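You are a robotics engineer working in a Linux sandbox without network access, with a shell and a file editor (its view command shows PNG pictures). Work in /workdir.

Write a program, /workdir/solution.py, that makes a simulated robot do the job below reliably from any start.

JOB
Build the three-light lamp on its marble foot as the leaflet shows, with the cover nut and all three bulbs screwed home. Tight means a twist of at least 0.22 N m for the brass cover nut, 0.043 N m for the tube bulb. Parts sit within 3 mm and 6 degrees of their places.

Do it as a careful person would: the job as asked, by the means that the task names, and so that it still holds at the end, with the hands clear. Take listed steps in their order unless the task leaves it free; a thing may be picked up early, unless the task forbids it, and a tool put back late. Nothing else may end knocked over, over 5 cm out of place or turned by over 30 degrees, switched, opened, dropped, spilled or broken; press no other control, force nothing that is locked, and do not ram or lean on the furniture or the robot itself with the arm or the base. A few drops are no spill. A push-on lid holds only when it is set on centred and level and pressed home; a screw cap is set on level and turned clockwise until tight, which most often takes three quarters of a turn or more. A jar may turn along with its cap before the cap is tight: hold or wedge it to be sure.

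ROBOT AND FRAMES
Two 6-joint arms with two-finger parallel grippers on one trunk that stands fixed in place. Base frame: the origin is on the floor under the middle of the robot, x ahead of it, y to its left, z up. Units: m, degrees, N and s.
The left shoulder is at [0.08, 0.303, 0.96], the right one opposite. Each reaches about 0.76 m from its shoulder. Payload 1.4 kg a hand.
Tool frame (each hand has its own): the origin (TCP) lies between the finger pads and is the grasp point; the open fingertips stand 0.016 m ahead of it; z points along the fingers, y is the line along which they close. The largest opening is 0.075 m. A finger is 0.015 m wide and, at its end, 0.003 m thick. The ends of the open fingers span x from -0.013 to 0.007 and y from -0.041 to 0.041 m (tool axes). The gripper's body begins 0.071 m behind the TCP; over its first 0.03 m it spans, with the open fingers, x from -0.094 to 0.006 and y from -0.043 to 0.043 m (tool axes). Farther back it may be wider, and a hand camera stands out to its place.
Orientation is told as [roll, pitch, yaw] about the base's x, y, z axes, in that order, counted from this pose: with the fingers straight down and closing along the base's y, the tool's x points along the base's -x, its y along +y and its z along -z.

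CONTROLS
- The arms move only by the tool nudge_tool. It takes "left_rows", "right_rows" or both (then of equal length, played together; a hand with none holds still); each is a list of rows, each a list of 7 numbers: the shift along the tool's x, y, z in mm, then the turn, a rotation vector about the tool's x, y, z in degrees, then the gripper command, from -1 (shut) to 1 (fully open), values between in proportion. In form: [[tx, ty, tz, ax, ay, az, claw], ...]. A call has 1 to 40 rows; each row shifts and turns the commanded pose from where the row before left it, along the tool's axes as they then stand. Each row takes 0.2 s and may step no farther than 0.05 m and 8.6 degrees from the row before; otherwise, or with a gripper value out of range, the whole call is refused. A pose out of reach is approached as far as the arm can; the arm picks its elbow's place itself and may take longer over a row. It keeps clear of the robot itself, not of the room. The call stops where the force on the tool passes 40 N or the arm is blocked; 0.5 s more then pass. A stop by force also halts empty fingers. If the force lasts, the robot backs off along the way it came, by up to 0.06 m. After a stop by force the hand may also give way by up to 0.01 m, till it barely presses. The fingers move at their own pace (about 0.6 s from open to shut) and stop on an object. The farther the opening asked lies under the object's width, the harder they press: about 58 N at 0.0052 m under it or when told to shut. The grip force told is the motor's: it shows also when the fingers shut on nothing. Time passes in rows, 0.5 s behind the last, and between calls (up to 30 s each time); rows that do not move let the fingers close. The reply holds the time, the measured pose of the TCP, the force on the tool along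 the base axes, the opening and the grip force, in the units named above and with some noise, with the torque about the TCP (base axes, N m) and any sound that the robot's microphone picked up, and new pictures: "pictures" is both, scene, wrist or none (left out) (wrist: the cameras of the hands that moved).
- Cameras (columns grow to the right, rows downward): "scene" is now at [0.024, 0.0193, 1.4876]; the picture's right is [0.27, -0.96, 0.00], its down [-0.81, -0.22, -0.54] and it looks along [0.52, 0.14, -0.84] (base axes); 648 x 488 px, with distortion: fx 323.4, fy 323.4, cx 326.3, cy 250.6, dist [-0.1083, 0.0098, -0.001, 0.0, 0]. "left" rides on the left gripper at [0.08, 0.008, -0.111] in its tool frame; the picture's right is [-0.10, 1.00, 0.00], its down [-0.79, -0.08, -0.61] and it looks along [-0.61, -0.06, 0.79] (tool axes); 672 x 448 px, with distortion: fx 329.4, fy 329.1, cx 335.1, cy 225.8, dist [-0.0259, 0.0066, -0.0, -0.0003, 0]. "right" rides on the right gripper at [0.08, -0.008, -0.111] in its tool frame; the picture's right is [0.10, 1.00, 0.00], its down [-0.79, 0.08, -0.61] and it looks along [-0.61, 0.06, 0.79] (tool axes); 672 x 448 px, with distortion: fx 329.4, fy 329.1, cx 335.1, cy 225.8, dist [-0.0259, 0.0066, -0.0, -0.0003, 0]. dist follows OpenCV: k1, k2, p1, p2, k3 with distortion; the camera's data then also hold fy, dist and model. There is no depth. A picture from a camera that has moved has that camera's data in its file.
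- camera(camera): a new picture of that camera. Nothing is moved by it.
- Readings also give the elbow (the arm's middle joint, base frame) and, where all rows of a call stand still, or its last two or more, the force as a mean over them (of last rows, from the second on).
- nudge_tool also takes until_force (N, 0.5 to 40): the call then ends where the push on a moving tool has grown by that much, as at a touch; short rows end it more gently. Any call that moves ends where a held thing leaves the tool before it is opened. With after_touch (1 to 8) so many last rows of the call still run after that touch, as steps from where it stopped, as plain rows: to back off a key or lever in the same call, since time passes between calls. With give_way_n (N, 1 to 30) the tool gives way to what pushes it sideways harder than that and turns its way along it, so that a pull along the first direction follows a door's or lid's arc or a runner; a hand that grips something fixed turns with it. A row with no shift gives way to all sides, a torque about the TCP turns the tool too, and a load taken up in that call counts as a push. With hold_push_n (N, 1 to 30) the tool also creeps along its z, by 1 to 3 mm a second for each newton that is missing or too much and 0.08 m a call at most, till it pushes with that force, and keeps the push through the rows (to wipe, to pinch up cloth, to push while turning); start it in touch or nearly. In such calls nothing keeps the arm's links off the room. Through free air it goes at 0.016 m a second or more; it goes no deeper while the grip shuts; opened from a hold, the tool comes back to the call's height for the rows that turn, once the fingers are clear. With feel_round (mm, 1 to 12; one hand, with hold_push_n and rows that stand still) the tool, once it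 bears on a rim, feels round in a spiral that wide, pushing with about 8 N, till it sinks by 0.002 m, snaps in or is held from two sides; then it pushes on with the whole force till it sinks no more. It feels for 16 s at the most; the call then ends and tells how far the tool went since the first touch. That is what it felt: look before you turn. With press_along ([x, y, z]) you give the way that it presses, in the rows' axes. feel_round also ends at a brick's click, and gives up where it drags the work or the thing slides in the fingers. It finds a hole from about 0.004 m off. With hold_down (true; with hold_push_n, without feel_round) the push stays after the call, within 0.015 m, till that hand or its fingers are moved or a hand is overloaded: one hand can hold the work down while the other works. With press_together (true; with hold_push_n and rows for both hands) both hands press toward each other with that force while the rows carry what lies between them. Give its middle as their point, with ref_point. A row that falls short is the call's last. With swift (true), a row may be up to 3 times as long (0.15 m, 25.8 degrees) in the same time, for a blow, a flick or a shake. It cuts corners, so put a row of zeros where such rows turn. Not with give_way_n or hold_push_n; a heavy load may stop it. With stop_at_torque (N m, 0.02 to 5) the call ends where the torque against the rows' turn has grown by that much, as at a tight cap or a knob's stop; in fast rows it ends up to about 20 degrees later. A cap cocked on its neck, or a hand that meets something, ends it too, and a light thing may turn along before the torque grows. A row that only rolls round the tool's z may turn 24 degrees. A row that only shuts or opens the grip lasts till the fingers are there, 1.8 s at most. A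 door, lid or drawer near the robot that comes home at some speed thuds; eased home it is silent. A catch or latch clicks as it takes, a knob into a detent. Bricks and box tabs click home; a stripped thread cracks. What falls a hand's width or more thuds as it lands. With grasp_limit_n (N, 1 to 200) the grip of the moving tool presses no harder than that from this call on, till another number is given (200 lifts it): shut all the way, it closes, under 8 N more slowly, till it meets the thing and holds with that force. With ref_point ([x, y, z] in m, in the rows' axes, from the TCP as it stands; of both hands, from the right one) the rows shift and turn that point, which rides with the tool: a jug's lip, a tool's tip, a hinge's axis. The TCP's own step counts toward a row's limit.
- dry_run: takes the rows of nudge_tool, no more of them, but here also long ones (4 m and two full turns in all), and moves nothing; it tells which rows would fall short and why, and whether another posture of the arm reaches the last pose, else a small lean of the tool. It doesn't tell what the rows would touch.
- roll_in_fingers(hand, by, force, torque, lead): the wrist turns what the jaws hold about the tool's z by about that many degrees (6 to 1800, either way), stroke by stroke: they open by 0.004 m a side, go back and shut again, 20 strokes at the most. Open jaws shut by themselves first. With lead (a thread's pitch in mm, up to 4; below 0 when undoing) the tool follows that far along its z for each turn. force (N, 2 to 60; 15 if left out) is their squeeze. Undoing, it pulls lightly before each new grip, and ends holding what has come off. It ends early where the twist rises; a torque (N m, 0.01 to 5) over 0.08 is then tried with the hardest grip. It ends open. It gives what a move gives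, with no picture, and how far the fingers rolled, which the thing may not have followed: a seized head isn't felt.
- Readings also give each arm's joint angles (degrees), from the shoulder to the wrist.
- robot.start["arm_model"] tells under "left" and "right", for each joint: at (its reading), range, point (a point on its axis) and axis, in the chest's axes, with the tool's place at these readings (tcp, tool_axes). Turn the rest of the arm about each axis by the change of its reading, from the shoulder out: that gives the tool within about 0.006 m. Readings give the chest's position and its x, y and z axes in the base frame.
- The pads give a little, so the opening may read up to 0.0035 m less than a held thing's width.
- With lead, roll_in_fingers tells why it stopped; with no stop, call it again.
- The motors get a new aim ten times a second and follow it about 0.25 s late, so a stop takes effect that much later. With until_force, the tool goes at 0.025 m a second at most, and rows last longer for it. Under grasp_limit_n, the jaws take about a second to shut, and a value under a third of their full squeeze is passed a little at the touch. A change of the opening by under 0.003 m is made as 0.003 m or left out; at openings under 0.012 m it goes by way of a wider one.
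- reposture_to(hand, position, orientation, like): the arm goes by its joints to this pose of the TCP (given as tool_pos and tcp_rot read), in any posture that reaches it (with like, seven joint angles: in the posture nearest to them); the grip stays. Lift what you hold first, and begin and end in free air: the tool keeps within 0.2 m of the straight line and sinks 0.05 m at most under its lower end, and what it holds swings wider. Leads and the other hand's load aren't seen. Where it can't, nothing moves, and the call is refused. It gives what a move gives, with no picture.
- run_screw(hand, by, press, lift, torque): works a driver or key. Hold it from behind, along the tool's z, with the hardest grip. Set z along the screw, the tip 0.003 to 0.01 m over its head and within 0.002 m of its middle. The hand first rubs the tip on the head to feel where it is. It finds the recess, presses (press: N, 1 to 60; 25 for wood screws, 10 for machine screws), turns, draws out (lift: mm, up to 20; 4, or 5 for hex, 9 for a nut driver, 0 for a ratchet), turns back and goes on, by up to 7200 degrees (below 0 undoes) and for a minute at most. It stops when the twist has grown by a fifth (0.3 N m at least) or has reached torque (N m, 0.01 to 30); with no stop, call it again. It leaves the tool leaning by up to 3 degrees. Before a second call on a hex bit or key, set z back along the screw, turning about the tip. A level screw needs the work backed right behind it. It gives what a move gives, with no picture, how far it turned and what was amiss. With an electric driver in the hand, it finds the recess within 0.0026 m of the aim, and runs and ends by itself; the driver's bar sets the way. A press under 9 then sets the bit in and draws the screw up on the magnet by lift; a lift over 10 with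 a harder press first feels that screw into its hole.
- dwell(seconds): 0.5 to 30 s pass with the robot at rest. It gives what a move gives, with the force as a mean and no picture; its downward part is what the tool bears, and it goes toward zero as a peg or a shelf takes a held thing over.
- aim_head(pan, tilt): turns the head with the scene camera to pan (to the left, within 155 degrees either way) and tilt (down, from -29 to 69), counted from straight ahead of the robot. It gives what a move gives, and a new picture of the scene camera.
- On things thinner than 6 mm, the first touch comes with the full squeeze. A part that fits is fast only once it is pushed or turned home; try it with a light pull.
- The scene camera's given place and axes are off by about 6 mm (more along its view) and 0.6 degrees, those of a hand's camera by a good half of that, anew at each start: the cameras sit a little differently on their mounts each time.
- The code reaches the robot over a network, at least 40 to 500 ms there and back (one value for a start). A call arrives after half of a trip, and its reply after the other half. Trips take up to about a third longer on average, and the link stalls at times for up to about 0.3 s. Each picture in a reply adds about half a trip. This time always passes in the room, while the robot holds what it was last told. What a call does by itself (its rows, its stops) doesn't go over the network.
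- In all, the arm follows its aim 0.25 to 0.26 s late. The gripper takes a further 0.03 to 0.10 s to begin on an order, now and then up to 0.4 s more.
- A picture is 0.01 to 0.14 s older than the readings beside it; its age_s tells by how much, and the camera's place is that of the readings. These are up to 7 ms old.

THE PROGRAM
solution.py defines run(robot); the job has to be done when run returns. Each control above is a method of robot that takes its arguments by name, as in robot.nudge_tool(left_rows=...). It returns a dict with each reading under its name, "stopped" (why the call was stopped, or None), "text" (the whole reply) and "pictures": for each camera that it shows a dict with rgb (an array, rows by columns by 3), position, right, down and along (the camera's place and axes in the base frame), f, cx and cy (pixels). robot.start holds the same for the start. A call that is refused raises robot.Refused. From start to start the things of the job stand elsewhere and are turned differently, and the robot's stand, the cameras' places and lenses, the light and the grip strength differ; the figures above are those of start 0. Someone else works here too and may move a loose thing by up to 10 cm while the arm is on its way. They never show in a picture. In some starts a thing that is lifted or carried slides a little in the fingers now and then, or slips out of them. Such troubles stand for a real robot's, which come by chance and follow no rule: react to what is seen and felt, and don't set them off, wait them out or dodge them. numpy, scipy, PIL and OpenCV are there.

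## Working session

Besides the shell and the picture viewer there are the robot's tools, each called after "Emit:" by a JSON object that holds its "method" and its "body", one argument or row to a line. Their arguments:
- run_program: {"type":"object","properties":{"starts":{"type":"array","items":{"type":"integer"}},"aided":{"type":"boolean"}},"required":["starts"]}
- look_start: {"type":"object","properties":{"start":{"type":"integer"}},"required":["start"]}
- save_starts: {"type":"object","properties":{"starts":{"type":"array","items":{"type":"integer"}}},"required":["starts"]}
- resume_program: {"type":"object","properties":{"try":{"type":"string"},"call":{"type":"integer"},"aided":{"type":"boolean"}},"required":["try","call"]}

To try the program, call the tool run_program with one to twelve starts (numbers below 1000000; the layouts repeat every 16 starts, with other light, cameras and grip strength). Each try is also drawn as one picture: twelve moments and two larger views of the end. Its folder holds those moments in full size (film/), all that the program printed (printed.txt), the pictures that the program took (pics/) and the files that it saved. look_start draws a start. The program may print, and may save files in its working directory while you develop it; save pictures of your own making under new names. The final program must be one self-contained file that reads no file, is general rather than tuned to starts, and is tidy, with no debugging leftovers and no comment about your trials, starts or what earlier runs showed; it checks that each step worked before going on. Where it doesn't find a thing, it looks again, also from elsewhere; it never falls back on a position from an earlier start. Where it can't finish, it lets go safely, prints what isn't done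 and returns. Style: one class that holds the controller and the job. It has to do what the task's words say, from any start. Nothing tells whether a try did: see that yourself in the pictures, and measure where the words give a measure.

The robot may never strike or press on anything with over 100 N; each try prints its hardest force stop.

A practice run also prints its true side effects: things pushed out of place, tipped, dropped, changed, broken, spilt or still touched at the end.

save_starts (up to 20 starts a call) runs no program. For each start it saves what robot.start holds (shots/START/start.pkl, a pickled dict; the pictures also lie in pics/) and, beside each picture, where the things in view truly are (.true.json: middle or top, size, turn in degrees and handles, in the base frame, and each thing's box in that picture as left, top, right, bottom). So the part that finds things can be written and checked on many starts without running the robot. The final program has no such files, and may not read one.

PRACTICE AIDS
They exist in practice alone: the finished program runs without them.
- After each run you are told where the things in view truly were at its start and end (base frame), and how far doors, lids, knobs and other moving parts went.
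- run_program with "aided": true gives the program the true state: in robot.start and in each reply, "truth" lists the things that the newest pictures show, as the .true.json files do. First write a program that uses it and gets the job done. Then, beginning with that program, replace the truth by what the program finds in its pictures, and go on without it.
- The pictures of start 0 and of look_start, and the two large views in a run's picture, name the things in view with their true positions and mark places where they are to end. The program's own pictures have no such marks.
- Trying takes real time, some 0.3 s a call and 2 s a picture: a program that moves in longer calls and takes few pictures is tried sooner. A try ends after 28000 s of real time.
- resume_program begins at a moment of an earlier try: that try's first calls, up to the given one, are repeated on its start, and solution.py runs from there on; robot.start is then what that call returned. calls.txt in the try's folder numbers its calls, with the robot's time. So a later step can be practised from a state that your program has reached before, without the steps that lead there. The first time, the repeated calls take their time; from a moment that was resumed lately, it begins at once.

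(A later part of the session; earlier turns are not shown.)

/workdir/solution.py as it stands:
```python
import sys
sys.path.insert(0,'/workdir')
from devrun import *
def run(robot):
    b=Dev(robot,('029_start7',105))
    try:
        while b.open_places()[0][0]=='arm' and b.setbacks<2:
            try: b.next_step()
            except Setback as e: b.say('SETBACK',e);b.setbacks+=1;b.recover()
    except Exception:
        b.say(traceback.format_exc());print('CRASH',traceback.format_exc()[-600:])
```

```bash
cd /workdir && ls && wc -l src/*.py && cat sol_dev.py && cat devrun.py
```

```text
__pycache__
build.py
devlib.py
devrun.py
dims.py
dv.py
errfit.py
final.py
fits.py
kin.py
kin0.py
lg
mont.py
pics
rect.py
runs
sfm.py
shots
sol_dev.py
solution.py
src
src_029
start0
t_ba.py
tmp
zoom.py
   310 src/a_head.py
   143 src/b1_shapes.py
   152 src/b2_fit.py
   223 src/b3_find.py
   114 src/b4_plan.py
   205 src/c_ctl.py
    82 src/d_look.py
   293 src/e_plan.py
   206 src/f_skill.py
   201 src/g_hand.py
   120 src/h_job.py
  2049 total
import sys
sys.path.insert(0,'/workdir')
from devrun import *
def run(robot):
    b=Dev(robot)
    try:
        b.build()
    except Exception:
        b.say(traceback.format_exc());print('CRASH',traceback.format_exc()[-600:])
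"""dev wrapper: logging, checkpoints, fit pictures"""
import sys,pickle,glob,time,os,traceback
sys.path.insert(0,'/workdir')
exec(compile(''.join(open(f).read() for f in sorted(glob.glob('/workdir/src/*.py'))),'all','exec'))
from devlib import Rec
from mont import tag
np.set_printoptions(precision=1,suppress=True,linewidth=170)
def crop(v,sh,T,others,t,size=300):
    px=project(v,carry(T,sh.corners))[0]
    lo,hi=np.clip(px.min(0),0,v.rgb.shape[1::-1]),np.clip(px.max(0),0,v.rgb.shape[1::-1]);c=(lo+hi)/2;w=max((hi-lo).max()*1.25,30);s=-size/w
    A=np.c_[np.eye(2)*s,size/2-s*c];im=cv2.warpAffine(v.rgb[:,:,::-1].copy(),A,(size,size),flags=cv2.INTER_CUBIC);im=(255*(im/255.)**.65).astype(np.uint8)
    l=outline(v,sh,T,others,100)
    if len(l.points):
        for p in project(v,carry(T,l.points))[0]@A[:,:2].T+A[:,2]: cv2.circle(im,(int(p[0]*16),int(p[1]*16)),14,(0,255,0),-1,cv2.LINE_AA,4)
    return tag(im,t)
class Dev(LampBuilder):
    def __init__(s,robot,resume=None):
        r=Rec(robot);LampBuilder.__init__(s,r);s._out=open('dev.txt','w');s._k=0;os.makedirs('fits',exist_ok=True);s._t=time.time()
        if resume:
            s.__dict__.update(pickle.load(open(f'/workdir/runs/{resume[0]}/ck_{resume[1]}.pkl','rb')));r._n=resume[1]
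            s.errors={h:np.r_[e,np.zeros(19-len(e))] for h,e in s.errors.items()}
    def say(s,*a): print(s.robot._n,*[round(float(x),2) if isinstance(x,float) else np.array(x) if isinstance(x,tuple) else x for x in a],file=s._out,flush=True)
    def mark(s,t):
        s.say('=====',t,'clock',s.reply['clock'],'real',round(time.time()-s._t),'cpu',round(time.process_time()))
        d={k:v for k,v in s.__dict__.items() if k[0]!='_' and k not in('robot','guesses')};d['reply']={k:v for k,v in s.reply.items() if k!='pictures'}
        pickle.dump(d,open(f'ck_{s.robot._n}.pkl','wb'))
    def show(s,views,shape,found,others,t):
        s.say('  fit',t,views[0].hand[0],found.share,round(found.length),found.amounts)
        for v in views[:2]:
            s._k+=1;cv2.imwrite(f'fits/{s.robot._n:04d}_{s._k:04d}.jpg',crop(v,shape,found.T,others,f'{s.robot._n}{v.hand[0]} {t} {found.share:.2f}'))
    def heard(s):
        t=[l for l in s.reply['text'].split('\n') if not l.startswith(('left_','right_','left joints','right joints','chest','head','clock','picture'))]
        if t: s.say('  !!',t)
LIMIT=3
```

```bash
cd /workdir && ./lg 033_start7 100 200 | cut -c1-200 | head -120
```

```text
105 ===== arm 0 clock 315.8 real 0 cpu 1
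105 leg arm direct right 0.52
105 ===== mount arm 0 clock 315.8 real 0 cpu 1
110 lamp [-0.5  2.8 -0.6] 2.06 0.58 2
110 sight left [-1.   0.5 -0.5] [-0.6  0.4 -0.7] [0.3 2.8]
110 miss [-0.8 -4.7 25.2] False
113 miss [-1.7 -4.7 26.1] False
117 sight left [ 1.4 -2.1  1.5] [ 0.6 -0.2  1. ] [0.3 0.5]
117 miss [-1.  -0.1 21.9] True
121 lowered [-0.2 -0.7 -4.3] [0.7, 0.3, 0.1]
122 lowered [-0.7 -0.3 -3.9] [0.2, -0.1, 2.1]
125 lamp [-0.2 -1.8 -0.3] -1.71 0.93 2
125 seated [ 0.7  3.4 -3.1] 3.0 0.77 868
125 seated [-0.8 -4.4 -3.7] 3.03 0.62 550
125 ===== arm 2 clock 350.9 real 39 cpu 3
125 leg arm direct right 0.01
127 rests arm [ 0.4 -1.3 -0.7]
130 rests arm [ 0.   0.1 -0.1]
132 gripped arm right 22.0 [0.8 0.8 0. ] -0.7 39.1
133 ===== mount arm 2 clock 375.8 real 54 cpu 4
138 lamp [ 0.2 -0.8  0.5] 1.82 0.64 1
138 sight right [ 0.2 -0.2 -0.8] [-0.3 -0.4 -0.3] [0.2 1.9]
138 sight left [ 1.3 -1.4 -0.1] [0.4 0.1 0.1] [0.2 0.3]
138 miss [ 0.1  0.1 25.1] True
141 lowered [-0.4 -0.5 -3.9] [-1.2, -1.3, -0.1]
142 lowered [-0.4 -0.2 -3.3] [-0.1, 0.0, 3.4]
145 lamp [-0.1  0.7  1. ] 0.58 0.67 1
145 seated [-0.3  2.4 -3.1] 2.99 0.79 871
145 seated [ 0.7  1.5 -3.8] 3.0 0.53 461
145 ===== arm 1 clock 397.4 real 78 cpu 6
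145 leg arm direct left 0.01
147 rests arm [ 1.  -2.4 -1.9]
150 rests arm [ 0.1 -2.4 -1.2]
152 gripped arm left 22.0 [-1.4  1.9 -0.9] -1.0 39.9
153 ===== mount arm 1 clock 416.9 real 90 cpu 6
158 lamp [0.6 0.1 1.8] -1.84 0.57 1
158 sight left [ 0.8 -1.1 -0.8] [ 0.7 -0.2 -0. ] [0.3 2.1]
158 sight right [ 1.5  2.  -2.9] [ 0.  -1.7 -1.6] [0.2 0.4]
158 miss [ 2.   0.8 29. ] True
161 lowered [-0.4  1.4 -1.8] [2.0, -0.6, -0.9]
162 lowered [-0.9  0.9 -2.9] [1.2, 0.7, 2.0]
165 lamp [-0.2  2.4  1.8] 0.69 0.61 1
165 seated [-1.6  0.3 -5.8] 3.0 0.69 853
165 seated [ 0.6 -3.4 -3.2] 3.01 0.6 626
```

```bash
cd /workdir && cp sol_dev.py solution.py && cat src/c_ctl.py src/d_look.py
```

```text
# x, y, z in m; heading and tilt in degrees
SURVEY = {
    "left": [(.25, .50, .97, 35, 5), (.33, .60, .97, 10, 15), (.36, .55, .97, -60, 10), (.24, .36, .94, -10, 20),
             (.38, .36, .96, 55, 10), (.38, .32, .95, -50, 35), (.25, .28, 1.0, -85, 0), (.26, .14, .94, -20, 20),
             (.40, .12, .97, -25, 40), (.36, .06, .96, -100, 15), (.28, .10, .98, 30, 0)],
    "right": [(.26, -.08, .97, 10, 10), (.38, -.04, .96, 80, 20), (.40, -.12, .96, 20, 40), (.36, -.14, .97, -45, 0),
              (.24, -.20, .93, 40, 20), (.26, -.28, 1.0, 85, 0), (.38, -.30, .95, 50, 35), (.24, -.33, .94, 0, 15),
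              (.36, -.42, .96, 70, 10), (.30, -.48, .97, 25, 25), (.27, -.42, .98, -10, -5)]}


STEM = 3        # the stack of parts on the foot's stem; the stacks 0 to 2 stand on the arms

# in the leaflet's order: the height of each seat over its foot or arm, and how far the part is lowered onto it (mm)
SEATS = {"column": (23.6, 94.4), "hub": (81.6, 36.4), "arm": (88.6, 14.5), "nut": (103, 15), "cup": (26.3, 53.7),
         "sleeve": (29, 51), "bulb": (66.6, 13.5), "shade": (63, 61.5)}
# how far over its seat a screwed part meets its thread, and how near its seat it is seen when home (mm);
# the squeeze (N), press (mm) and twist (N m) that tighten it; how far the fingers slip round it, if it gives no stop
THREADS = {"nut": Record(start=7.7, home=1.4, squeeze=35, press=12, twist=0.3, slip=np.inf),
           "bulb": Record(start=6, home=1.7, squeeze=11, press=3, twist=0.13, slip=400 * DEG)}
HANGING = turned(np.eye(4), (0, 3 * DEG, 0), (-EYE, 0, 0))      # how an arm hangs till the nut holds it
LIMIT = 8       # setbacks in a row after which the job is given up
SHAKE = np.array([0.8, 0.7, 0.8, 1.3, 1.5, 1.5]) * DEG      # more than friction holds each joint back


def stacks_of(kind):
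    return range(3) if COUNTS[kind] == 3 else [STEM]


def seat_on(foot, kind, stack):
    """The pose of a part when it is home, on a foot that stands there."""
    if stack != STEM:
        foot = foot @ upright(0, 0, 0, stack * 120 * DEG) @ pose((PIN + EYE, 0, SEATS["arm"][0] * MM))
    return foot if kind in ("foot", "arm") else foot @ pose(SEATS[kind][0] * MM * UP)


def mouth_of(kind):
    """The point of a part that goes onto its seat first."""
    return np.array([-EYE * (kind == "arm"), 0, 0])


def first_perch(kind):
    """How a part rests over its seat when it has just been put on."""
    return HANGING if kind == "arm" else pose(THREADS[kind].start * MM * UP) if kind in THREADS else np.eye(4)


def lamp_at(foot, before=None):
    """The shapes and poses of the lamp's parts, up to a kind."""
    kinds = takewhile(lambda kind: kind != before, ["foot", *SEATS])
    return [(SHAPES[kind], seat_on(foot, kind, stack)) for kind in kinds for stack in stacks_of(kind)]


def station(x, y, z, heading, tilt):
    return tool_pose(np.array([x, y, z]), heading * DEG, tilt * DEG)


def eased(count):
    """Shares of a way that starts and ends gently."""
    share = np.arange(1, count + 1) / count
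    return share - 0.4 * np.sin(2 * np.pi * share) / (2 * np.pi)


class Setback(Exception):
    """A step didn't work as planned."""


class LampBuilder:
    """The controller and the job."""

    def __init__(self, robot):
        self.robot, self.reply = robot, robot.start
        self.errors = {hand: np.zeros(len(MOUNT_DOUBT)) for hand in HANDS}
        self.level = np.eye(4)
        self.aim = {hand: self.read_pose(hand) for hand in HANDS}
        self.opening = {hand: 0.075 for hand in HANDS}
        self.parts, self.traces, self.site = [], [], None
        self.setbacks = 0
        self.dice = np.random.default_rng(0)

    # ------------------------------------------------------------ readings and moves

    def read_pose(self, hand):
        T = pose(self.reply[f"{hand}_tool_pos"])
        T[:3, :3] = Rotation.from_euler("xyz", self.reply[f"{hand}_tcp_rot"], degrees=True).as_matrix()
        return T @ FINGERS_DOWN

    def joints(self, hand):
        return np.delete(self.reply[f"{hand}_joint angles"], 2) * DEG

    def width(self, hand):
        return self.reply[f"{hand}_gripper_width"]

    def correction(self, hand, q):
        return self.level @ corrected(hand, q, self.errors[hand])

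    def tool(self, hand):
        """Where the tool truly is."""
        return self.correction(hand, self.joints(hand)) @ self.read_pose(hand)

    def goal(self, hand):
        """Where the tool truly comes to rest if nothing is in its way."""
        return self.correction(hand, inverse(hand, self.aim[hand])[0]) @ self.aim[hand]

    def in_motor_terms(self, hand, T):
        read = T
        for _ in range(3):
            read = inv(self.correction(hand, inverse(hand, read)[0])) @ T
        return read

    def rebase(self, hand, share=1.0):
        """Counts further moves from where the tool rests, or from part way there, which makes up for friction and load."""
        self.aim[hand] = between(self.aim[hand], self.read_pose(hand), share)

    def play(self, moves, pictures="none", **options):
        """Takes each hand through its poses, one a row; a number among them is a new opening. False if cut short."""
        rows, stride = {hand: [] for hand in moves}, 2.5 if options.get("swift") else 1
        for hand, poses in moves.items():
            for T in poses:
                if np.isscalar(T):
                    self.opening[hand], target = T, self.aim[hand]
                else:
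                    target = self.in_motor_terms(hand, T)
                step = inv(self.aim[hand]) @ target
                shift, turn = step[:3, 3] / MM, turn_between(np.eye(4), step)
                count = int(max(norm(shift) / 48, norm(turn) / (8.4 * DEG)) / stride) + 1
                rows[hand] += [np.r_[shift @ pose(turn=turn * k / count)[:3, :3] / count, turn / DEG / count,
                                     min(self.opening[hand] / 0.0375 - 1, 1)].round(4).tolist() for k in range(count)]
                self.aim[hand] = target
        total = max(map(len, rows.values()))
        for hand in rows:
            rows[hand] += [[0.0] * 6 + rows[hand][-1][6:]] * (total - len(rows[hand]))
        for first in range(0, total, 40):
            self.reply = self.robot.nudge_tool(**{f"{hand}_rows": rows[hand][first:first + 40] for hand in rows},
                                               pictures=pictures if first + 40 >= total else "none", **options)
            self.heard()  #D
            for part in self.parts:
                if part.hand:
                    part.T = self.tool(part.hand) @ inv(part.hold)
            if self.reply["stopped"] or any("out of reach" in key for key in self.reply):
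                for hand in rows:
                    self.rebase(hand)
                    if "left the tool" in str(self.reply["stopped"]) and self.held(hand):
                        self.lose(self.held(hand), "slipped out of the fingers")
                return False
        return True

    def line(self, start, end, step):
        """Poses along a straight move."""
        rows = max(norm((end - start)[:3, 3]) / step, norm(turn_between(start, end)) / (8 * DEG), 0.1)
        return [between(start, end, share) for share in eased(int(np.ceil(1.4 * rows)))]

    def swing(self, hand, start, end):
        """Poses along a move in which all joints turn evenly."""
        a, b = inverse(hand, start)[0], inverse(hand, end)[0]
        way = forward(hand, np.linspace(a, b, 9))[0]
        count = 1.4 * 8 * max(max(norm(B[:3, 3] - A[:3, 3]) / 0.045, norm(turn_between(A, B)) / (8 * DEG))
                              for A, B in zip(way, way[1:]))
        return list(forward(hand, a + eased(int(count) + 1)[:, None] * (b - a))[0])

    def glide(self, hand, *stations, step=0.03, rest=0, **options):
        """Straight moves from station to station."""
        poses = [self.goal(hand)]
        for T in stations:
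            poses += self.line(poses[-1], T, step)
        return self.play({hand: poses[1:] + poses[-1:] * rest}, **options)

    def grip(self, hand, opening, newtons=200):
        self.play({hand: [opening]}, grasp_limit_n=newtons)
        self.rebase(hand)
        return self.width(hand)

    def travel(self, hand, end, **options):
        """Takes a hand to a pose by a free way."""
        poses = [self.goal(hand)]
        for T in self.plan_route(hand, poses[0], end):
            poses += self.swing(hand, poses[-1], T)
        through = self.play({hand: poses[1:] + poses[-1:]}, **options)
        self.check_grip(hand)
        if not through:
            raise Setback(f"the {hand} hand was stopped on its way")

    def park(self, hand):
        home = station(0.25, 0.35 * SIDE[hand], 0.98, 0, 10)
        if norm(self.goal(hand)[:3, 3] - home[:3, 3]) > 0.02:
            self.travel(hand, home)

    def shake(self, hand, T):
        """Poses of a dying shake of all joints about T, which leaves none held back by friction but hardly moves the tool."""
        q = inverse(hand, T)[0]
        ways = SHAKE * (2 * np.indices([2] * 6).reshape(6, -1).T - 1)
        way = ways[norm((forward(hand, q + ways)[0] - T)[:, :3, 3] * (1, 1, 2)).argmin()]
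        return list(forward(hand, q + np.outer([1, -0.85, 0.7, -0.55, 0.4, -0.25, 0.1, 0], way))[0])

    def settle(self, hand, T):
        """Brings the tool to rest at T. A small miss is half chance, so only half of it is made up for."""
        for _ in range(4):
            if not self.play({hand: self.line(self.goal(hand), T, 0.01) + self.shake(hand, T)}):
                raise Setback(f"the {hand} hand was stopped")
            miss = self.tool(hand)[:3, 3] - T[:3, 3]
            self.say("settle", hand, miss / MM, turn_between(T, self.tool(hand)) / DEG)  #D
            miss = max(norm(miss * (1, 1, 0.4)), 0.08 * norm(turn_between(T, self.tool(hand))))
            self.rebase(hand, np.interp(miss, (2 * MM, 8 * MM), (0.5, 1)))
            if miss < 1.6 * MM:
                break

    # ------------------------------------------------------------ looking

    def view(self, hand):
        picture = self.reply["pictures"][hand]
        view = Record(hand=hand, rgb=picture["rgb"], given=camera_pose(picture), dist=np.array(picture["dist"], float),
                      K=np.array([[picture["f"], 0, picture["cx"]], [0, picture["fy"], picture["cy"]], [0, 0, 1]]),
                      q=self.joints(hand), read=self.read_pose(hand), widths={h: self.width(h) for h in HANDS},
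                      readings={h: (self.joints(h), self.read_pose(h)) for h in HANDS})
        return prepare(self.placed(view))

    def look(self, hand):
        self.reply = {**self.reply, "pictures": self.robot.camera(camera=hand)["pictures"]}
        return self.view(hand)

    def placed(self, view, T=None):
        """Sets where a view's camera and the hands were."""
        tools = {hand: self.correction(hand, q) @ read for hand, (q, read) in view.readings.items()}
        tool = tools[view.hand]
        view.T = seated(tool @ inv(view.read) @ view.given, tool, self.errors[view.hand][6:12])
        if T is not None:
            tools[view.hand], view.T = T @ inv(view.T) @ tool, T
        view.hands = [shape for hand in HANDS for shape in hand_shapes(tools[hand], view.widths[hand])]
        view.open = 1 - painted(view, view.hands)
        return view

    def look_round(self):
        """Takes both cameras over the empty-handed round of stations."""
        views = []
        for stations in zip(*SURVEY.values()):
            ways = {hand: self.swing(hand, self.goal(hand), station(*s)) for hand, s in zip(SURVEY, stations)}
            self.play({hand: way + way[-1:] * 2 for hand, way in ways.items()}, pictures="wrist")
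            views += [self.view(hand) for hand in HANDS]
        return views

    def shapes(self, *but):
        return [(SHAPES[part.kind], part.T) for part in self.parts if not any(part is b for b in but)]

    def loose(self, kind):
        return [part for part in self.parts if part.kind == kind and part.stack is None]

    def missing(self):
        counts = {kind: count - sum(part.kind == kind for part in self.parts) for kind, count in COUNTS.items()}
        return {kind: count for kind, count in counts.items() if count}

    def add_missing(self, views, region, rests):
        things, self.guesses = find_things(views, self.bare, region, self.missing(), self.shapes(), rests)
        self.parts += [Record(kind=thing.kind, T=thing.T, hand=None, stack=None, cleared=False, share=thing.share) for thing in things]
        self.say('found', [(t.kind, round(t.share, 2), round(lean_of(t.T) / DEG)) for t in things if len(things) < 5], self.missing())  #D

    def refit(self, views, lift):
        for part in self.parts:
            others = self.shapes(part)
            found = locate(best_views(views, SHAPES[part.kind], part.T, 4, others), part.kind, part.T, 2 * MM, others,
                           lift, any_yaw=part.kind == "bulb")
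            part.T, part.share = found.T, found.share

    def survey(self):
        """Learns the arms' errors, finds the things, and maps the table."""
        views = self.look_round()
        self.errors = bundle_adjust(views)
        self.map_table(views)

    def map_table(self, views):
        self.bare = {hand: table_hue([view for view in views if view.hand == hand]) for hand in HANDS}
        self.region = work_region(bare_table(views, self.bare))
        self.add_missing(views, self.region, usual_rests)
        self.refit(views, 3 * MM)
        self.level = levelling(self.parts)
        for view in views:
            self.placed(view, self.level @ view.T)
        for part in self.parts:
            part.T = grounded(part.kind, shifted(part.T, carry(self.level, part.T[:3, 3]) - part.T[:3, 3]))
        if self.missing():
            self.add_missing(views, self.region, usual_rests)
        self.refit(views, MM)
        covered = np.any([footprint(*thing) for thing in self.shapes()], 0)
        top = bare_table(views, self.bare)
        free = top | (distance_to(covered) < 0.012)
        holes = ndimage.label(~free)[0]
        self.free = free | (np.bincount(holes.ravel()) < 100)[holes]
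        self.clutter = clutter(self.free, top)
```

Emit:
{"method": "run_program", "body": {
  "starts": [25,26,43,28,29,30,31,32]
}}

```text
start 25: the program ran to its end; ended at 1617 s after 673 calls; force stops 0; side effects: none; picture: runs/034_start25/film.png
truly, at the start (base frame, m): marble lamp foot middle [0.497, 0.104, 0.799], turned -90.0 degrees; turned red column middle [0.328, 0.063, 0.769], turned 130.0 degrees; brass arm hub middle [0.32, -0.152, 0.751], turned -145.0 degrees; black lamp arm middle [0.282, -0.322, 0.78], turned -114.0 degrees; brass drip cup middle [0.4, 0.326, 0.745], turned 133.0 degrees; cream candle sleeve middle [0.324, 0.302, 0.765], turned -112.0 degrees; indigo candle shade middle [0.357, 0.557, 0.775], turned -4.0 degrees; black lamp arm middle [0.478, -0.124, 0.78], turned -73.0 degrees; brass drip cup middle [0.468, 0.235, 0.745], turned -59.0 degrees; cream candle sleeve middle [0.353, 0.427, 0.765], turned -158.0 degrees; indigo candle shade middle [0.525, 0.485, 0.775], turned -73.0 degrees; black lamp arm middle [0.558, -0.112, 0.78], turned 100.0 degrees; brass drip cup middle [0.555, 0.223, 0.745], turned -84.0 degrees; cream candle sleeve middle [0.374, 0.136, 0.765], turned 99.0 degrees; indigo candle shade middle [0.534, 0.344, 0.775], turned -83.0 degrees; brass cover nut middle [0.332, -0.027, 0.761], turned -158.0 degrees
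truly, at the end (base frame, m): marble lamp foot middle [0.361, -0.038, 0.799], turned -76.0 degrees; turned red column middle [0.361, -0.038, 0.793], turned 32.0 degrees; brass arm hub middle [0.361, -0.039, 0.833], turned -139.0 degrees; black lamp arm middle [0.419, -0.027, 0.87], turned 12.0 degrees; indigo candle shade middle [0.455, -0.019, 0.928], turned -44.0 degrees; black lamp arm middle [0.34, -0.095, 0.87], turned -111.0 degrees; brass drip cup middle [0.328, -0.127, 0.861], turned -118.0 degrees; cream candle sleeve middle [0.328, -0.127, 0.884], turned 102.0 degrees; indigo candle shade middle [0.328, -0.128, 0.928], turned -136.0 degrees; black lamp arm middle [0.323, 0.007, 0.87], turned 129.0 degrees; brass drip cup middle [0.454, -0.02, 0.861], turned -134.0 degrees; indigo candle shade middle [0.301, 0.034, 0.928], turned -135.0 degrees; brass cover nut middle [0.361, -0.038, 0.866], turned -65.0 degrees; tube bulb middle [0.327, -0.127, 0.925], turned -150.0 degrees; tube bulb middle [0.301, 0.035, 0.925], turned -113.0 degrees; tube bulb middle [0.454, -0.019, 0.925], turned -9.0 degrees
The lamp is built.

start 26: the program ran to its end; ended at 1875 s after 699 calls; force stops 0; side effects: none; picture: runs/034_start26/film.png
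truly, at the start (base frame, m): marble lamp foot middle [0.465, 0.057, 0.799], turned 98.0 degrees; turned red column middle [0.376, -0.255, 0.769], turned -42.0 degrees; brass arm hub middle [0.333, -0.053, 0.751], turned -123.0 degrees; black lamp arm middle [0.301, -0.229, 0.78], turned 80.0 degrees; brass drip cup middle [0.35, 0.255, 0.745], turned 132.0 degrees; indigo candle shade middle [0.322, 0.483, 0.775], turned -116.0 degrees; black lamp arm middle [0.466, -0.097, 0.78], turned 114.0 degrees; brass drip cup middle [0.379, 0.372, 0.745], turned 7.0 degrees; cream candle sleeve middle [0.328, 0.117, 0.765], turned -79.0 degrees; indigo candle shade middle [0.487, 0.524, 0.775], turned -166.0 degrees; black lamp arm middle [0.468, -0.247, 0.78], turned -86.0 degrees; brass drip cup middle [0.495, 0.254, 0.745], turned 165.0 degrees; cream candle sleeve middle [0.426, 0.172, 0.765], turned -107.0 degrees; indigo candle shade middle [0.484, 0.39, 0.775], turned -93.0 degrees; brass cover nut middle [0.248, -0.114, 0.761], turned 95.0 degrees; tube bulb middle [0.342, -0.124, 0.752], turned -90.0 degrees
truly, at the end (base frame, m): marble lamp foot middle [0.343, 0.023, 0.799], turned 147.0 degrees; turned red column middle [0.343, 0.023, 0.793], turned 15.0 degrees; brass arm hub middle [0.343, 0.023, 0.833], turned -100.0 degrees; black lamp arm middle [0.381, 0.069, 0.87], turned 51.0 degrees; brass drip cup middle [0.402, 0.096, 0.861], turned 25.0 degrees; cream candle sleeve middle [0.402, 0.097, 0.884], turned 27.0 degrees; indigo candle shade middle [0.402, 0.096, 0.928], turned -126.0 degrees; black lamp arm middle [0.284, 0.032, 0.87], turned 172.0 degrees; indigo candle shade middle [0.376, -0.067, 0.928], turned 155.0 degrees; black lamp arm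 middle [0.364, -0.033, 0.87], turned -69.0 degrees; brass drip cup middle [0.377, -0.066, 0.861], turned 117.0 degrees; cream candle sleeve middle [0.376, -0.066, 0.884], turned -56.0 degrees; indigo candle shade middle [0.25, 0.037, 0.928], turned -142.0 degrees; brass cover nut middle [0.343, 0.023, 0.866], turned -25.0 degrees; tube bulb middle [0.249, 0.037, 0.925], turned 136.0 degrees; tube bulb middle [0.402, 0.096, 0.925], turned 26.0 degrees
Setback: the hub isn't where it was.
Setback: the left hand was stopped on its way.
Setback: the left hand was stopped on its way.
The lamp is built.

start 43: the program ran to its end; ended at 684 s after 256 calls; force stops 0; side effects: none; picture: runs/034_start43/film.png
truly, at the start (base frame, m): marble lamp foot middle [0.48, -0.02, 0.799], turned -90.0 degrees; turned red column middle [0.556, -0.18, 0.769], turned 3.0 degrees; brass arm hub middle [0.32, -0.276, 0.751], turned 28.0 degrees; black lamp arm middle [0.34, -0.411, 0.78], turned -88.0 degrees; brass drip cup middle [0.447, 0.104, 0.745], turned 74.0 degrees; cream candle sleeve middle [0.362, -0.057, 0.765], turned -102.0 degrees; indigo candle shade middle [0.355, 0.411, 0.775], turned 171.0 degrees; black lamp arm middle [0.46, -0.367, 0.78], turned 9.0 degrees; brass drip cup middle [0.526, 0.125, 0.745], turned 5.0 degrees; cream candle sleeve middle [0.409, 0.208, 0.765], turned 44.0 degrees; indigo candle shade middle [0.502, 0.413, 0.775], turned 138.0 degrees; black lamp arm middle [0.539, -0.12, 0.78], turned 3.0 degrees; brass drip cup middle [0.348, 0.037, 0.745], turned -10.0 degrees; cream candle sleeve middle [0.324, 0.249, 0.765], turned -3.0 degrees; indigo candle shade middle [0.532, 0.249, 0.775], turned -98.0 degrees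; brass cover nut middle [0.452, -0.232, 0.761], turned 38.0 degrees
truly, at the end (base frame, m): marble lamp foot middle [0.364, 0.003, 0.799], turned 11.0 degrees; turned red column middle [0.365, 0.003, 0.793], turned -19.0 degrees; brass arm hub middle [0.365, 0.003, 0.833], turned -53.0 degrees; black lamp arm middle [0.422, -0.021, 0.868], turned -23.0 degrees; brass drip cup middle [0.447, 0.104, 0.745], turned 74.0 degrees; cream candle sleeve middle [0.345, -0.195, 0.765], turned 134.0 degrees; indigo candle shade middle [0.355, 0.411, 0.775], turned 171.0 degrees; black lamp arm middle [0.46, -0.367, 0.78], turned 9.0 degrees; brass drip cup middle [0.526, 0.125, 0.745], turned 5.0 degrees; cream candle sleeve middle [0.409, 0.208, 0.765], turned 44.0 degrees; indigo candle shade middle [0.502, 0.413, 0.775], turned 138.0 degrees; black lamp arm middle [0.443, 0.534, 0.78], turned -156.0 degrees; brass drip cup middle [0.409, 0.288, 0.745], turned 135.0 degrees; cream candle sleeve middle [0.324, 0.249, 0.765], turned -3.0 degrees; indigo candle shade middle [0.532, 0.249, 0.775], turned -98.0 degrees; brass cover nut middle [0.452, -0.232, 0.761], turned 38.0 degrees
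Setback: the arm doesn't go on.
Setback: the arm doesn't go on.
Setback: the arm doesn't go on.
Not done: 2 x arm, 1 x nut, 3 x cup, 3 x sleeve, 3 x bulb, 3 x shade

start 28: the program ran to its end; ended at 1643 s after 655 calls; force stops 0; side effects: none; picture: runs/034_start28/film.png
truly, at the start (base frame, m): marble lamp foot middle [0.483, 0.049, 0.799], turned 2.0 degrees; turned red column middle [0.424, -0.417, 0.769], turned 128.0 degrees; brass arm hub middle [0.442, -0.109, 0.751], turned -4.0 degrees; black lamp arm middle [0.409, -0.325, 0.78], turned -32.0 degrees; brass drip cup middle [0.337, -0.013, 0.745], turned -57.0 degrees; cream candle sleeve middle [0.366, 0.172, 0.765], turned -53.0 degrees; indigo candle shade middle [0.343, 0.534, 0.775], turned -54.0 degrees; black lamp arm middle [0.573, -0.138, 0.78], turned 88.0 degrees; brass drip cup middle [0.454, 0.178, 0.745], turned -105.0 degrees; cream candle sleeve middle [0.389, 0.273, 0.765], turned -58.0 degrees; indigo candle shade middle [0.493, 0.525, 0.775], turned 178.0 degrees; black lamp arm middle [0.506, -0.22, 0.78], turned -75.0 degrees; brass drip cup middle [0.557, 0.24, 0.745], turned -80.0 degrees; cream candle sleeve middle [0.302, 0.29, 0.765], turned -167.0 degrees; indigo candle shade middle [0.509, 0.369, 0.775], turned 15.0 degrees; brass cover nut middle [0.37, -0.155, 0.761], turned -90.0 degrees
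truly, at the end (base frame, m): marble lamp foot middle [0.365, 0.01, 0.799], turned 112.0 degrees; turned red column middle [0.365, 0.01, 0.793], turned -121.0 degrees; brass arm hub middle [0.365, 0.01, 0.833], turned 80.0 degrees; black lamp arm middle [0.424, 0.0, 0.87], turned -9.0 degrees; brass drip cup middle [0.459, -0.005, 0.861], turned -16.0 degrees; cream candle sleeve middle [0.307, -0.065, 0.884], turned 18.0 degrees; indigo candle shade middle [0.46, -0.006, 0.928], turned -93.0 degrees; black lamp arm middle [0.344, 0.066, 0.87], turned 111.0 degrees; cream candle sleeve middle [0.459, -0.006, 0.884], turned -156.0 degrees; indigo candle shade middle [0.307, -0.066, 0.928], turned 110.0 degrees; black lamp arm middle [0.328, -0.037, 0.87], turned -128.0 degrees; brass drip cup middle [0.307, -0.065, 0.861], turned -178.0 degrees; indigo candle shade middle [0.33, 0.099, 0.928], turned -35.0 degrees; brass cover nut middle [0.365, 0.01, 0.866], turned -1.0 degrees; tube bulb middle [0.459, -0.005, 0.925], turned -140.0 degrees; tube bulb middle [0.306, -0.065, 0.925], turned -51.0 degrees
Setback: the right hand was stopped on its way.
The lamp is built.

start 29: the program ran to its end; ended at 1546 s after 659 calls; force stops 0; side effects: none; picture: runs/034_start29/film.png
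truly, at the start (base frame, m): marble lamp foot middle [0.431, 0.076, 0.799], turned 173.0 degrees; turned red column middle [0.438, -0.426, 0.769], turned 50.0 degrees; brass arm hub middle [0.411, -0.166, 0.751], turned -105.0 degrees; black lamp arm middle [0.405, -0.247, 0.78], turned 176.0 degrees; brass drip cup middle [0.354, -0.077, 0.745], turned 51.0 degrees; cream candle sleeve middle [0.353, 0.32, 0.765], turned -108.0 degrees; indigo candle shade middle [0.363, 0.544, 0.775], turned 79.0 degrees; black lamp arm middle [0.551, -0.16, 0.78], turned -48.0 degrees; brass drip cup middle [0.403, 0.226, 0.745], turned 3.0 degrees; cream candle sleeve middle [0.343, 0.445, 0.765], turned -31.0 degrees; indigo candle shade middle [0.519, 0.487, 0.775], turned -115.0 degrees; black lamp arm middle [0.449, -0.328, 0.78], turned -49.0 degrees; brass drip cup middle [0.555, 0.209, 0.745], turned -115.0 degrees; cream candle sleeve middle [0.473, 0.225, 0.765], turned 72.0 degrees; indigo candle shade middle [0.538, 0.329, 0.775], turned -100.0 degrees; brass cover nut middle [0.452, -0.059, 0.761], turned -94.0 degrees
truly, at the end (base frame, m): marble lamp foot middle [0.361, 0.041, 0.799], turned -79.0 degrees; turned red column middle [0.362, 0.041, 0.793], turned 99.0 degrees; brass arm hub middle [0.362, 0.041, 0.833], turned -41.0 degrees; black lamp arm middle [0.344, 0.099, 0.87], turned 107.0 degrees; brass drip cup middle [0.297, -0.027, 0.861], turned -31.0 degrees; cream candle sleeve middle [0.455, 0.021, 0.884], turned -173.0 degrees; indigo candle shade middle [0.455, 0.021, 0.928], turned 56.0 degrees; black lamp arm middle [0.42, 0.029, 0.87], turned -12.0 degrees; brass drip cup middle [0.455, 0.022, 0.861], turned -29.0 degrees; indigo candle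 shade middle [0.335, 0.133, 0.928], turned -149.0 degrees; black lamp arm middle [0.321, -0.002, 0.87], turned -134.0 degrees; indigo candle shade middle [0.297, -0.027, 0.928], turned -173.0 degrees; brass cover nut middle [0.361, 0.041, 0.866], turned -107.0 degrees; tube bulb middle [0.296, -0.027, 0.925], turned -127.0 degrees; tube bulb middle [0.334, 0.132, 0.925], turned -106.0 degrees; tube bulb middle [0.454, 0.021, 0.925], turned -56.0 degrees
The lamp is built.

start 30: the program ran to its end; ended at 1094 s after 446 calls; force stops 0; side effects: cl bulb1 is still touched; picture: runs/034_start30/film.png
truly, at the start (base frame, m): marble lamp foot middle [0.47, 0.046, 0.799], turned -93.0 degrees; turned red column middle [0.404, -0.171, 0.769], turned -93.0 degrees; brass arm hub middle [0.442, -0.083, 0.751], turned -153.0 degrees; black lamp arm middle [0.323, -0.167, 0.78], turned -91.0 degrees; brass drip cup middle [0.321, 0.266, 0.745], turned -176.0 degrees; cream candle sleeve middle [0.367, 0.349, 0.765], turned -110.0 degrees; indigo candle shade middle [0.295, 0.486, 0.775], turned -22.0 degrees; black lamp arm middle [0.265, -0.246, 0.78], turned -105.0 degrees; brass drip cup middle [0.333, 0.131, 0.745], turned -171.0 degrees; cream candle sleeve middle [0.253, 0.289, 0.765], turned -177.0 degrees; indigo candle shade middle [0.451, 0.504, 0.775], turned -107.0 degrees; black lamp arm middle [0.289, 0.029, 0.78], turned 87.0 degrees; brass drip cup middle [0.465, 0.173, 0.745], turned 160.0 degrees; cream candle sleeve middle [0.266, 0.371, 0.765], turned 142.0 degrees; indigo candle shade middle [0.469, 0.372, 0.775], turned 176.0 degrees; brass cover nut middle [0.39, -0.357, 0.761], turned -81.0 degrees
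truly, at the end (base frame, m): marble lamp foot middle [0.343, 0.02, 0.799], turned -61.0 degrees; turned red column middle [0.343, 0.02, 0.793], turned -62.0 degrees; brass arm hub middle [0.343, 0.02, 0.833], turned -120.0 degrees; black lamp arm middle [0.344, -0.04, 0.87], turned -88.0 degrees; brass drip cup middle [0.26, 0.065, 0.861], turned 174.0 degrees; cream candle sleeve middle [0.346, -0.075, 0.884], turned -159.0 degrees; indigo candle shade middle [0.295, 0.486, 0.775], turned -22.0 degrees; black lamp arm middle [0.291, 0.048, 0.87], turned 152.0 degrees; brass drip cup middle [0.425, 0.068, 0.861], turned -77.0 degrees; cream candle sleeve middle [0.26, 0.065, 0.884], turned 174.0 degrees; indigo candle shade middle [0.451, 0.504, 0.775], turned -107.0 degrees; black lamp arm middle [0.395, 0.05, 0.87], turned 31.0 degrees; brass drip cup middle [0.346, -0.075, 0.861], turned 84.0 degrees; cream candle sleeve middle [0.425, 0.069, 0.884], turned 13.0 degrees; indigo candle shade middle [0.469, 0.372, 0.775], turned 176.0 degrees; brass cover nut middle [0.343, 0.02, 0.866], turned -68.0 degrees
Setback: the right hand was stopped on its way.
Setback: the fingers met something beside the bulb.
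Setback: the fingers met something beside the bulb.
Setback: no free way for the right hand.
Not done: 2 x bulb, 3 x shade

start 31: the program ran to its end; ended at 1811 s after 667 calls; force stops 0; side effects: none; picture: runs/034_start31/film.png
truly, at the start (base frame, m): marble lamp foot middle [0.472, 0.03, 0.799], turned 90.0 degrees; turned red column middle [0.58, -0.043, 0.769], turned 92.0 degrees; brass arm hub middle [0.305, -0.107, 0.751], turned 84.0 degrees; black lamp arm middle [0.47, -0.399, 0.78], turned 9.0 degrees; brass drip cup middle [0.333, -0.01, 0.745], turned 177.0 degrees; cream candle sleeve middle [0.327, 0.284, 0.765], turned 31.0 degrees; indigo candle shade middle [0.342, 0.506, 0.775], turned -88.0 degrees; black lamp arm middle [0.497, -0.137, 0.78], turned 175.0 degrees; brass drip cup middle [0.461, 0.215, 0.745], turned -87.0 degrees; cream candle sleeve middle [0.317, 0.378, 0.765], turned 155.0 degrees; indigo candle shade middle [0.477, 0.54, 0.775], turned -56.0 degrees; black lamp arm middle [0.489, -0.233, 0.78], turned -98.0 degrees; brass drip cup middle [0.548, 0.236, 0.745], turned -52.0 degrees; cream candle sleeve middle [0.449, 0.142, 0.765], turned 68.0 degrees; indigo candle shade middle [0.464, 0.351, 0.775], turned 96.0 degrees; brass cover nut middle [0.351, 0.151, 0.761], turned 107.0 degrees
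truly, at the end (base frame, m): marble lamp foot middle [0.365, -0.011, 0.799], turned 89.0 degrees; turned red column middle [0.365, -0.011, 0.793], turned 91.0 degrees; brass arm hub middle [0.365, -0.011, 0.833], turned 90.0 degrees; black lamp arm middle [0.334, -0.062, 0.87], turned -123.0 degrees; brass drip cup middle [0.461, -0.015, 0.861], turned -34.0 degrees; indigo candle shade middle [0.321, 0.073, 0.928], turned -130.0 degrees; black lamp arm middle [0.337, 0.041, 0.87], turned 117.0 degrees; cream candle sleeve middle [0.461, -0.016, 0.884], turned 53.0 degrees; indigo candle shade middle [0.315, -0.09, 0.928], turned -116.0 degrees; black lamp arm middle [0.426, -0.013, 0.87], turned -3.0 degrees; brass drip cup middle [0.315, -0.091, 0.861], turned -145.0 degrees; cream candle sleeve middle [0.315, -0.091, 0.884], turned 5.0 degrees; indigo candle shade middle [0.46, -0.017, 0.928], turned 54.0 degrees; brass cover nut middle [0.365, -0.011, 0.866], turned 93.0 degrees; tube bulb middle [0.315, -0.091, 0.925], turned -43.0 degrees; tube bulb middle [0.461, -0.015, 0.925], turned -11.0 degrees
Setback: the bulb isn't where it was.
The lamp is built.

start 32: the program ran to its end; ended at 1713 s after 683 calls; force stops 0; side effects: none; picture: runs/034_start32/film.png
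truly, at the start (base frame, m): marble lamp foot middle [0.459, 0.216, 0.799], turned 2.0 degrees; turned red column middle [0.319, -0.221, 0.769], turned 145.0 degrees; brass arm hub middle [0.356, 0.088, 0.751], turned 32.0 degrees; black lamp arm middle [0.411, -0.098, 0.78], turned -129.0 degrees; brass drip cup middle [0.338, 0.5, 0.745], turned -7.0 degrees; cream candle sleeve middle [0.291, 0.326, 0.765], turned -117.0 degrees; indigo candle shade middle [0.32, 0.6, 0.775], turned -90.0 degrees; black lamp arm middle [0.506, 0.033, 0.78], turned -4.0 degrees; brass drip cup middle [0.379, 0.349, 0.745], turned 33.0 degrees; cream candle sleeve middle [0.317, 0.73, 0.765], turned -89.0 degrees; indigo candle shade middle [0.472, 0.597, 0.775], turned -110.0 degrees; black lamp arm middle [0.239, 0.117, 0.78], turned -114.0 degrees; brass drip cup middle [0.497, 0.362, 0.745], turned -64.0 degrees; cream candle sleeve middle [0.328, 0.245, 0.765], turned 114.0 degrees; indigo candle shade middle [0.476, 0.466, 0.775], turned -92.0 degrees; brass cover nut middle [0.304, -0.052, 0.761], turned 99.0 degrees
truly, at the end (base frame, m): marble lamp foot middle [0.345, -0.032, 0.799], turned 15.0 degrees; turned red column middle [0.345, -0.032, 0.793], turned 156.0 degrees; brass arm hub middle [0.345, -0.032, 0.833], turned 99.0 degrees; black lamp arm middle [0.308, 0.015, 0.87], turned 128.0 degrees; cream candle sleeve middle [0.439, -0.017, 0.884], turned -108.0 degrees; indigo candle shade middle [0.44, -0.017, 0.928], turned -141.0 degrees; black lamp arm middle [0.404, -0.023, 0.87], turned 9.0 degrees; brass drip cup middle [0.439, -0.017, 0.861], turned -8.0 degrees; cream candle sleeve middle [0.311, -0.121, 0.884], turned 160.0 degrees; indigo candle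 shade middle [0.286, 0.042, 0.928], turned -161.0 degrees; black lamp arm middle [0.323, -0.088, 0.87], turned -111.0 degrees; brass drip cup middle [0.311, -0.121, 0.861], turned -126.0 degrees; indigo candle shade middle [0.31, -0.121, 0.928], turned -134.0 degrees; brass cover nut middle [0.345, -0.032, 0.866], turned -71.0 degrees; tube bulb middle [0.287, 0.043, 0.925], turned -142.0 degrees; tube bulb middle [0.31, -0.12, 0.925], turned -167.0 degrees
Setback: the arm slipped out of the fingers.
The lamp is built.
```

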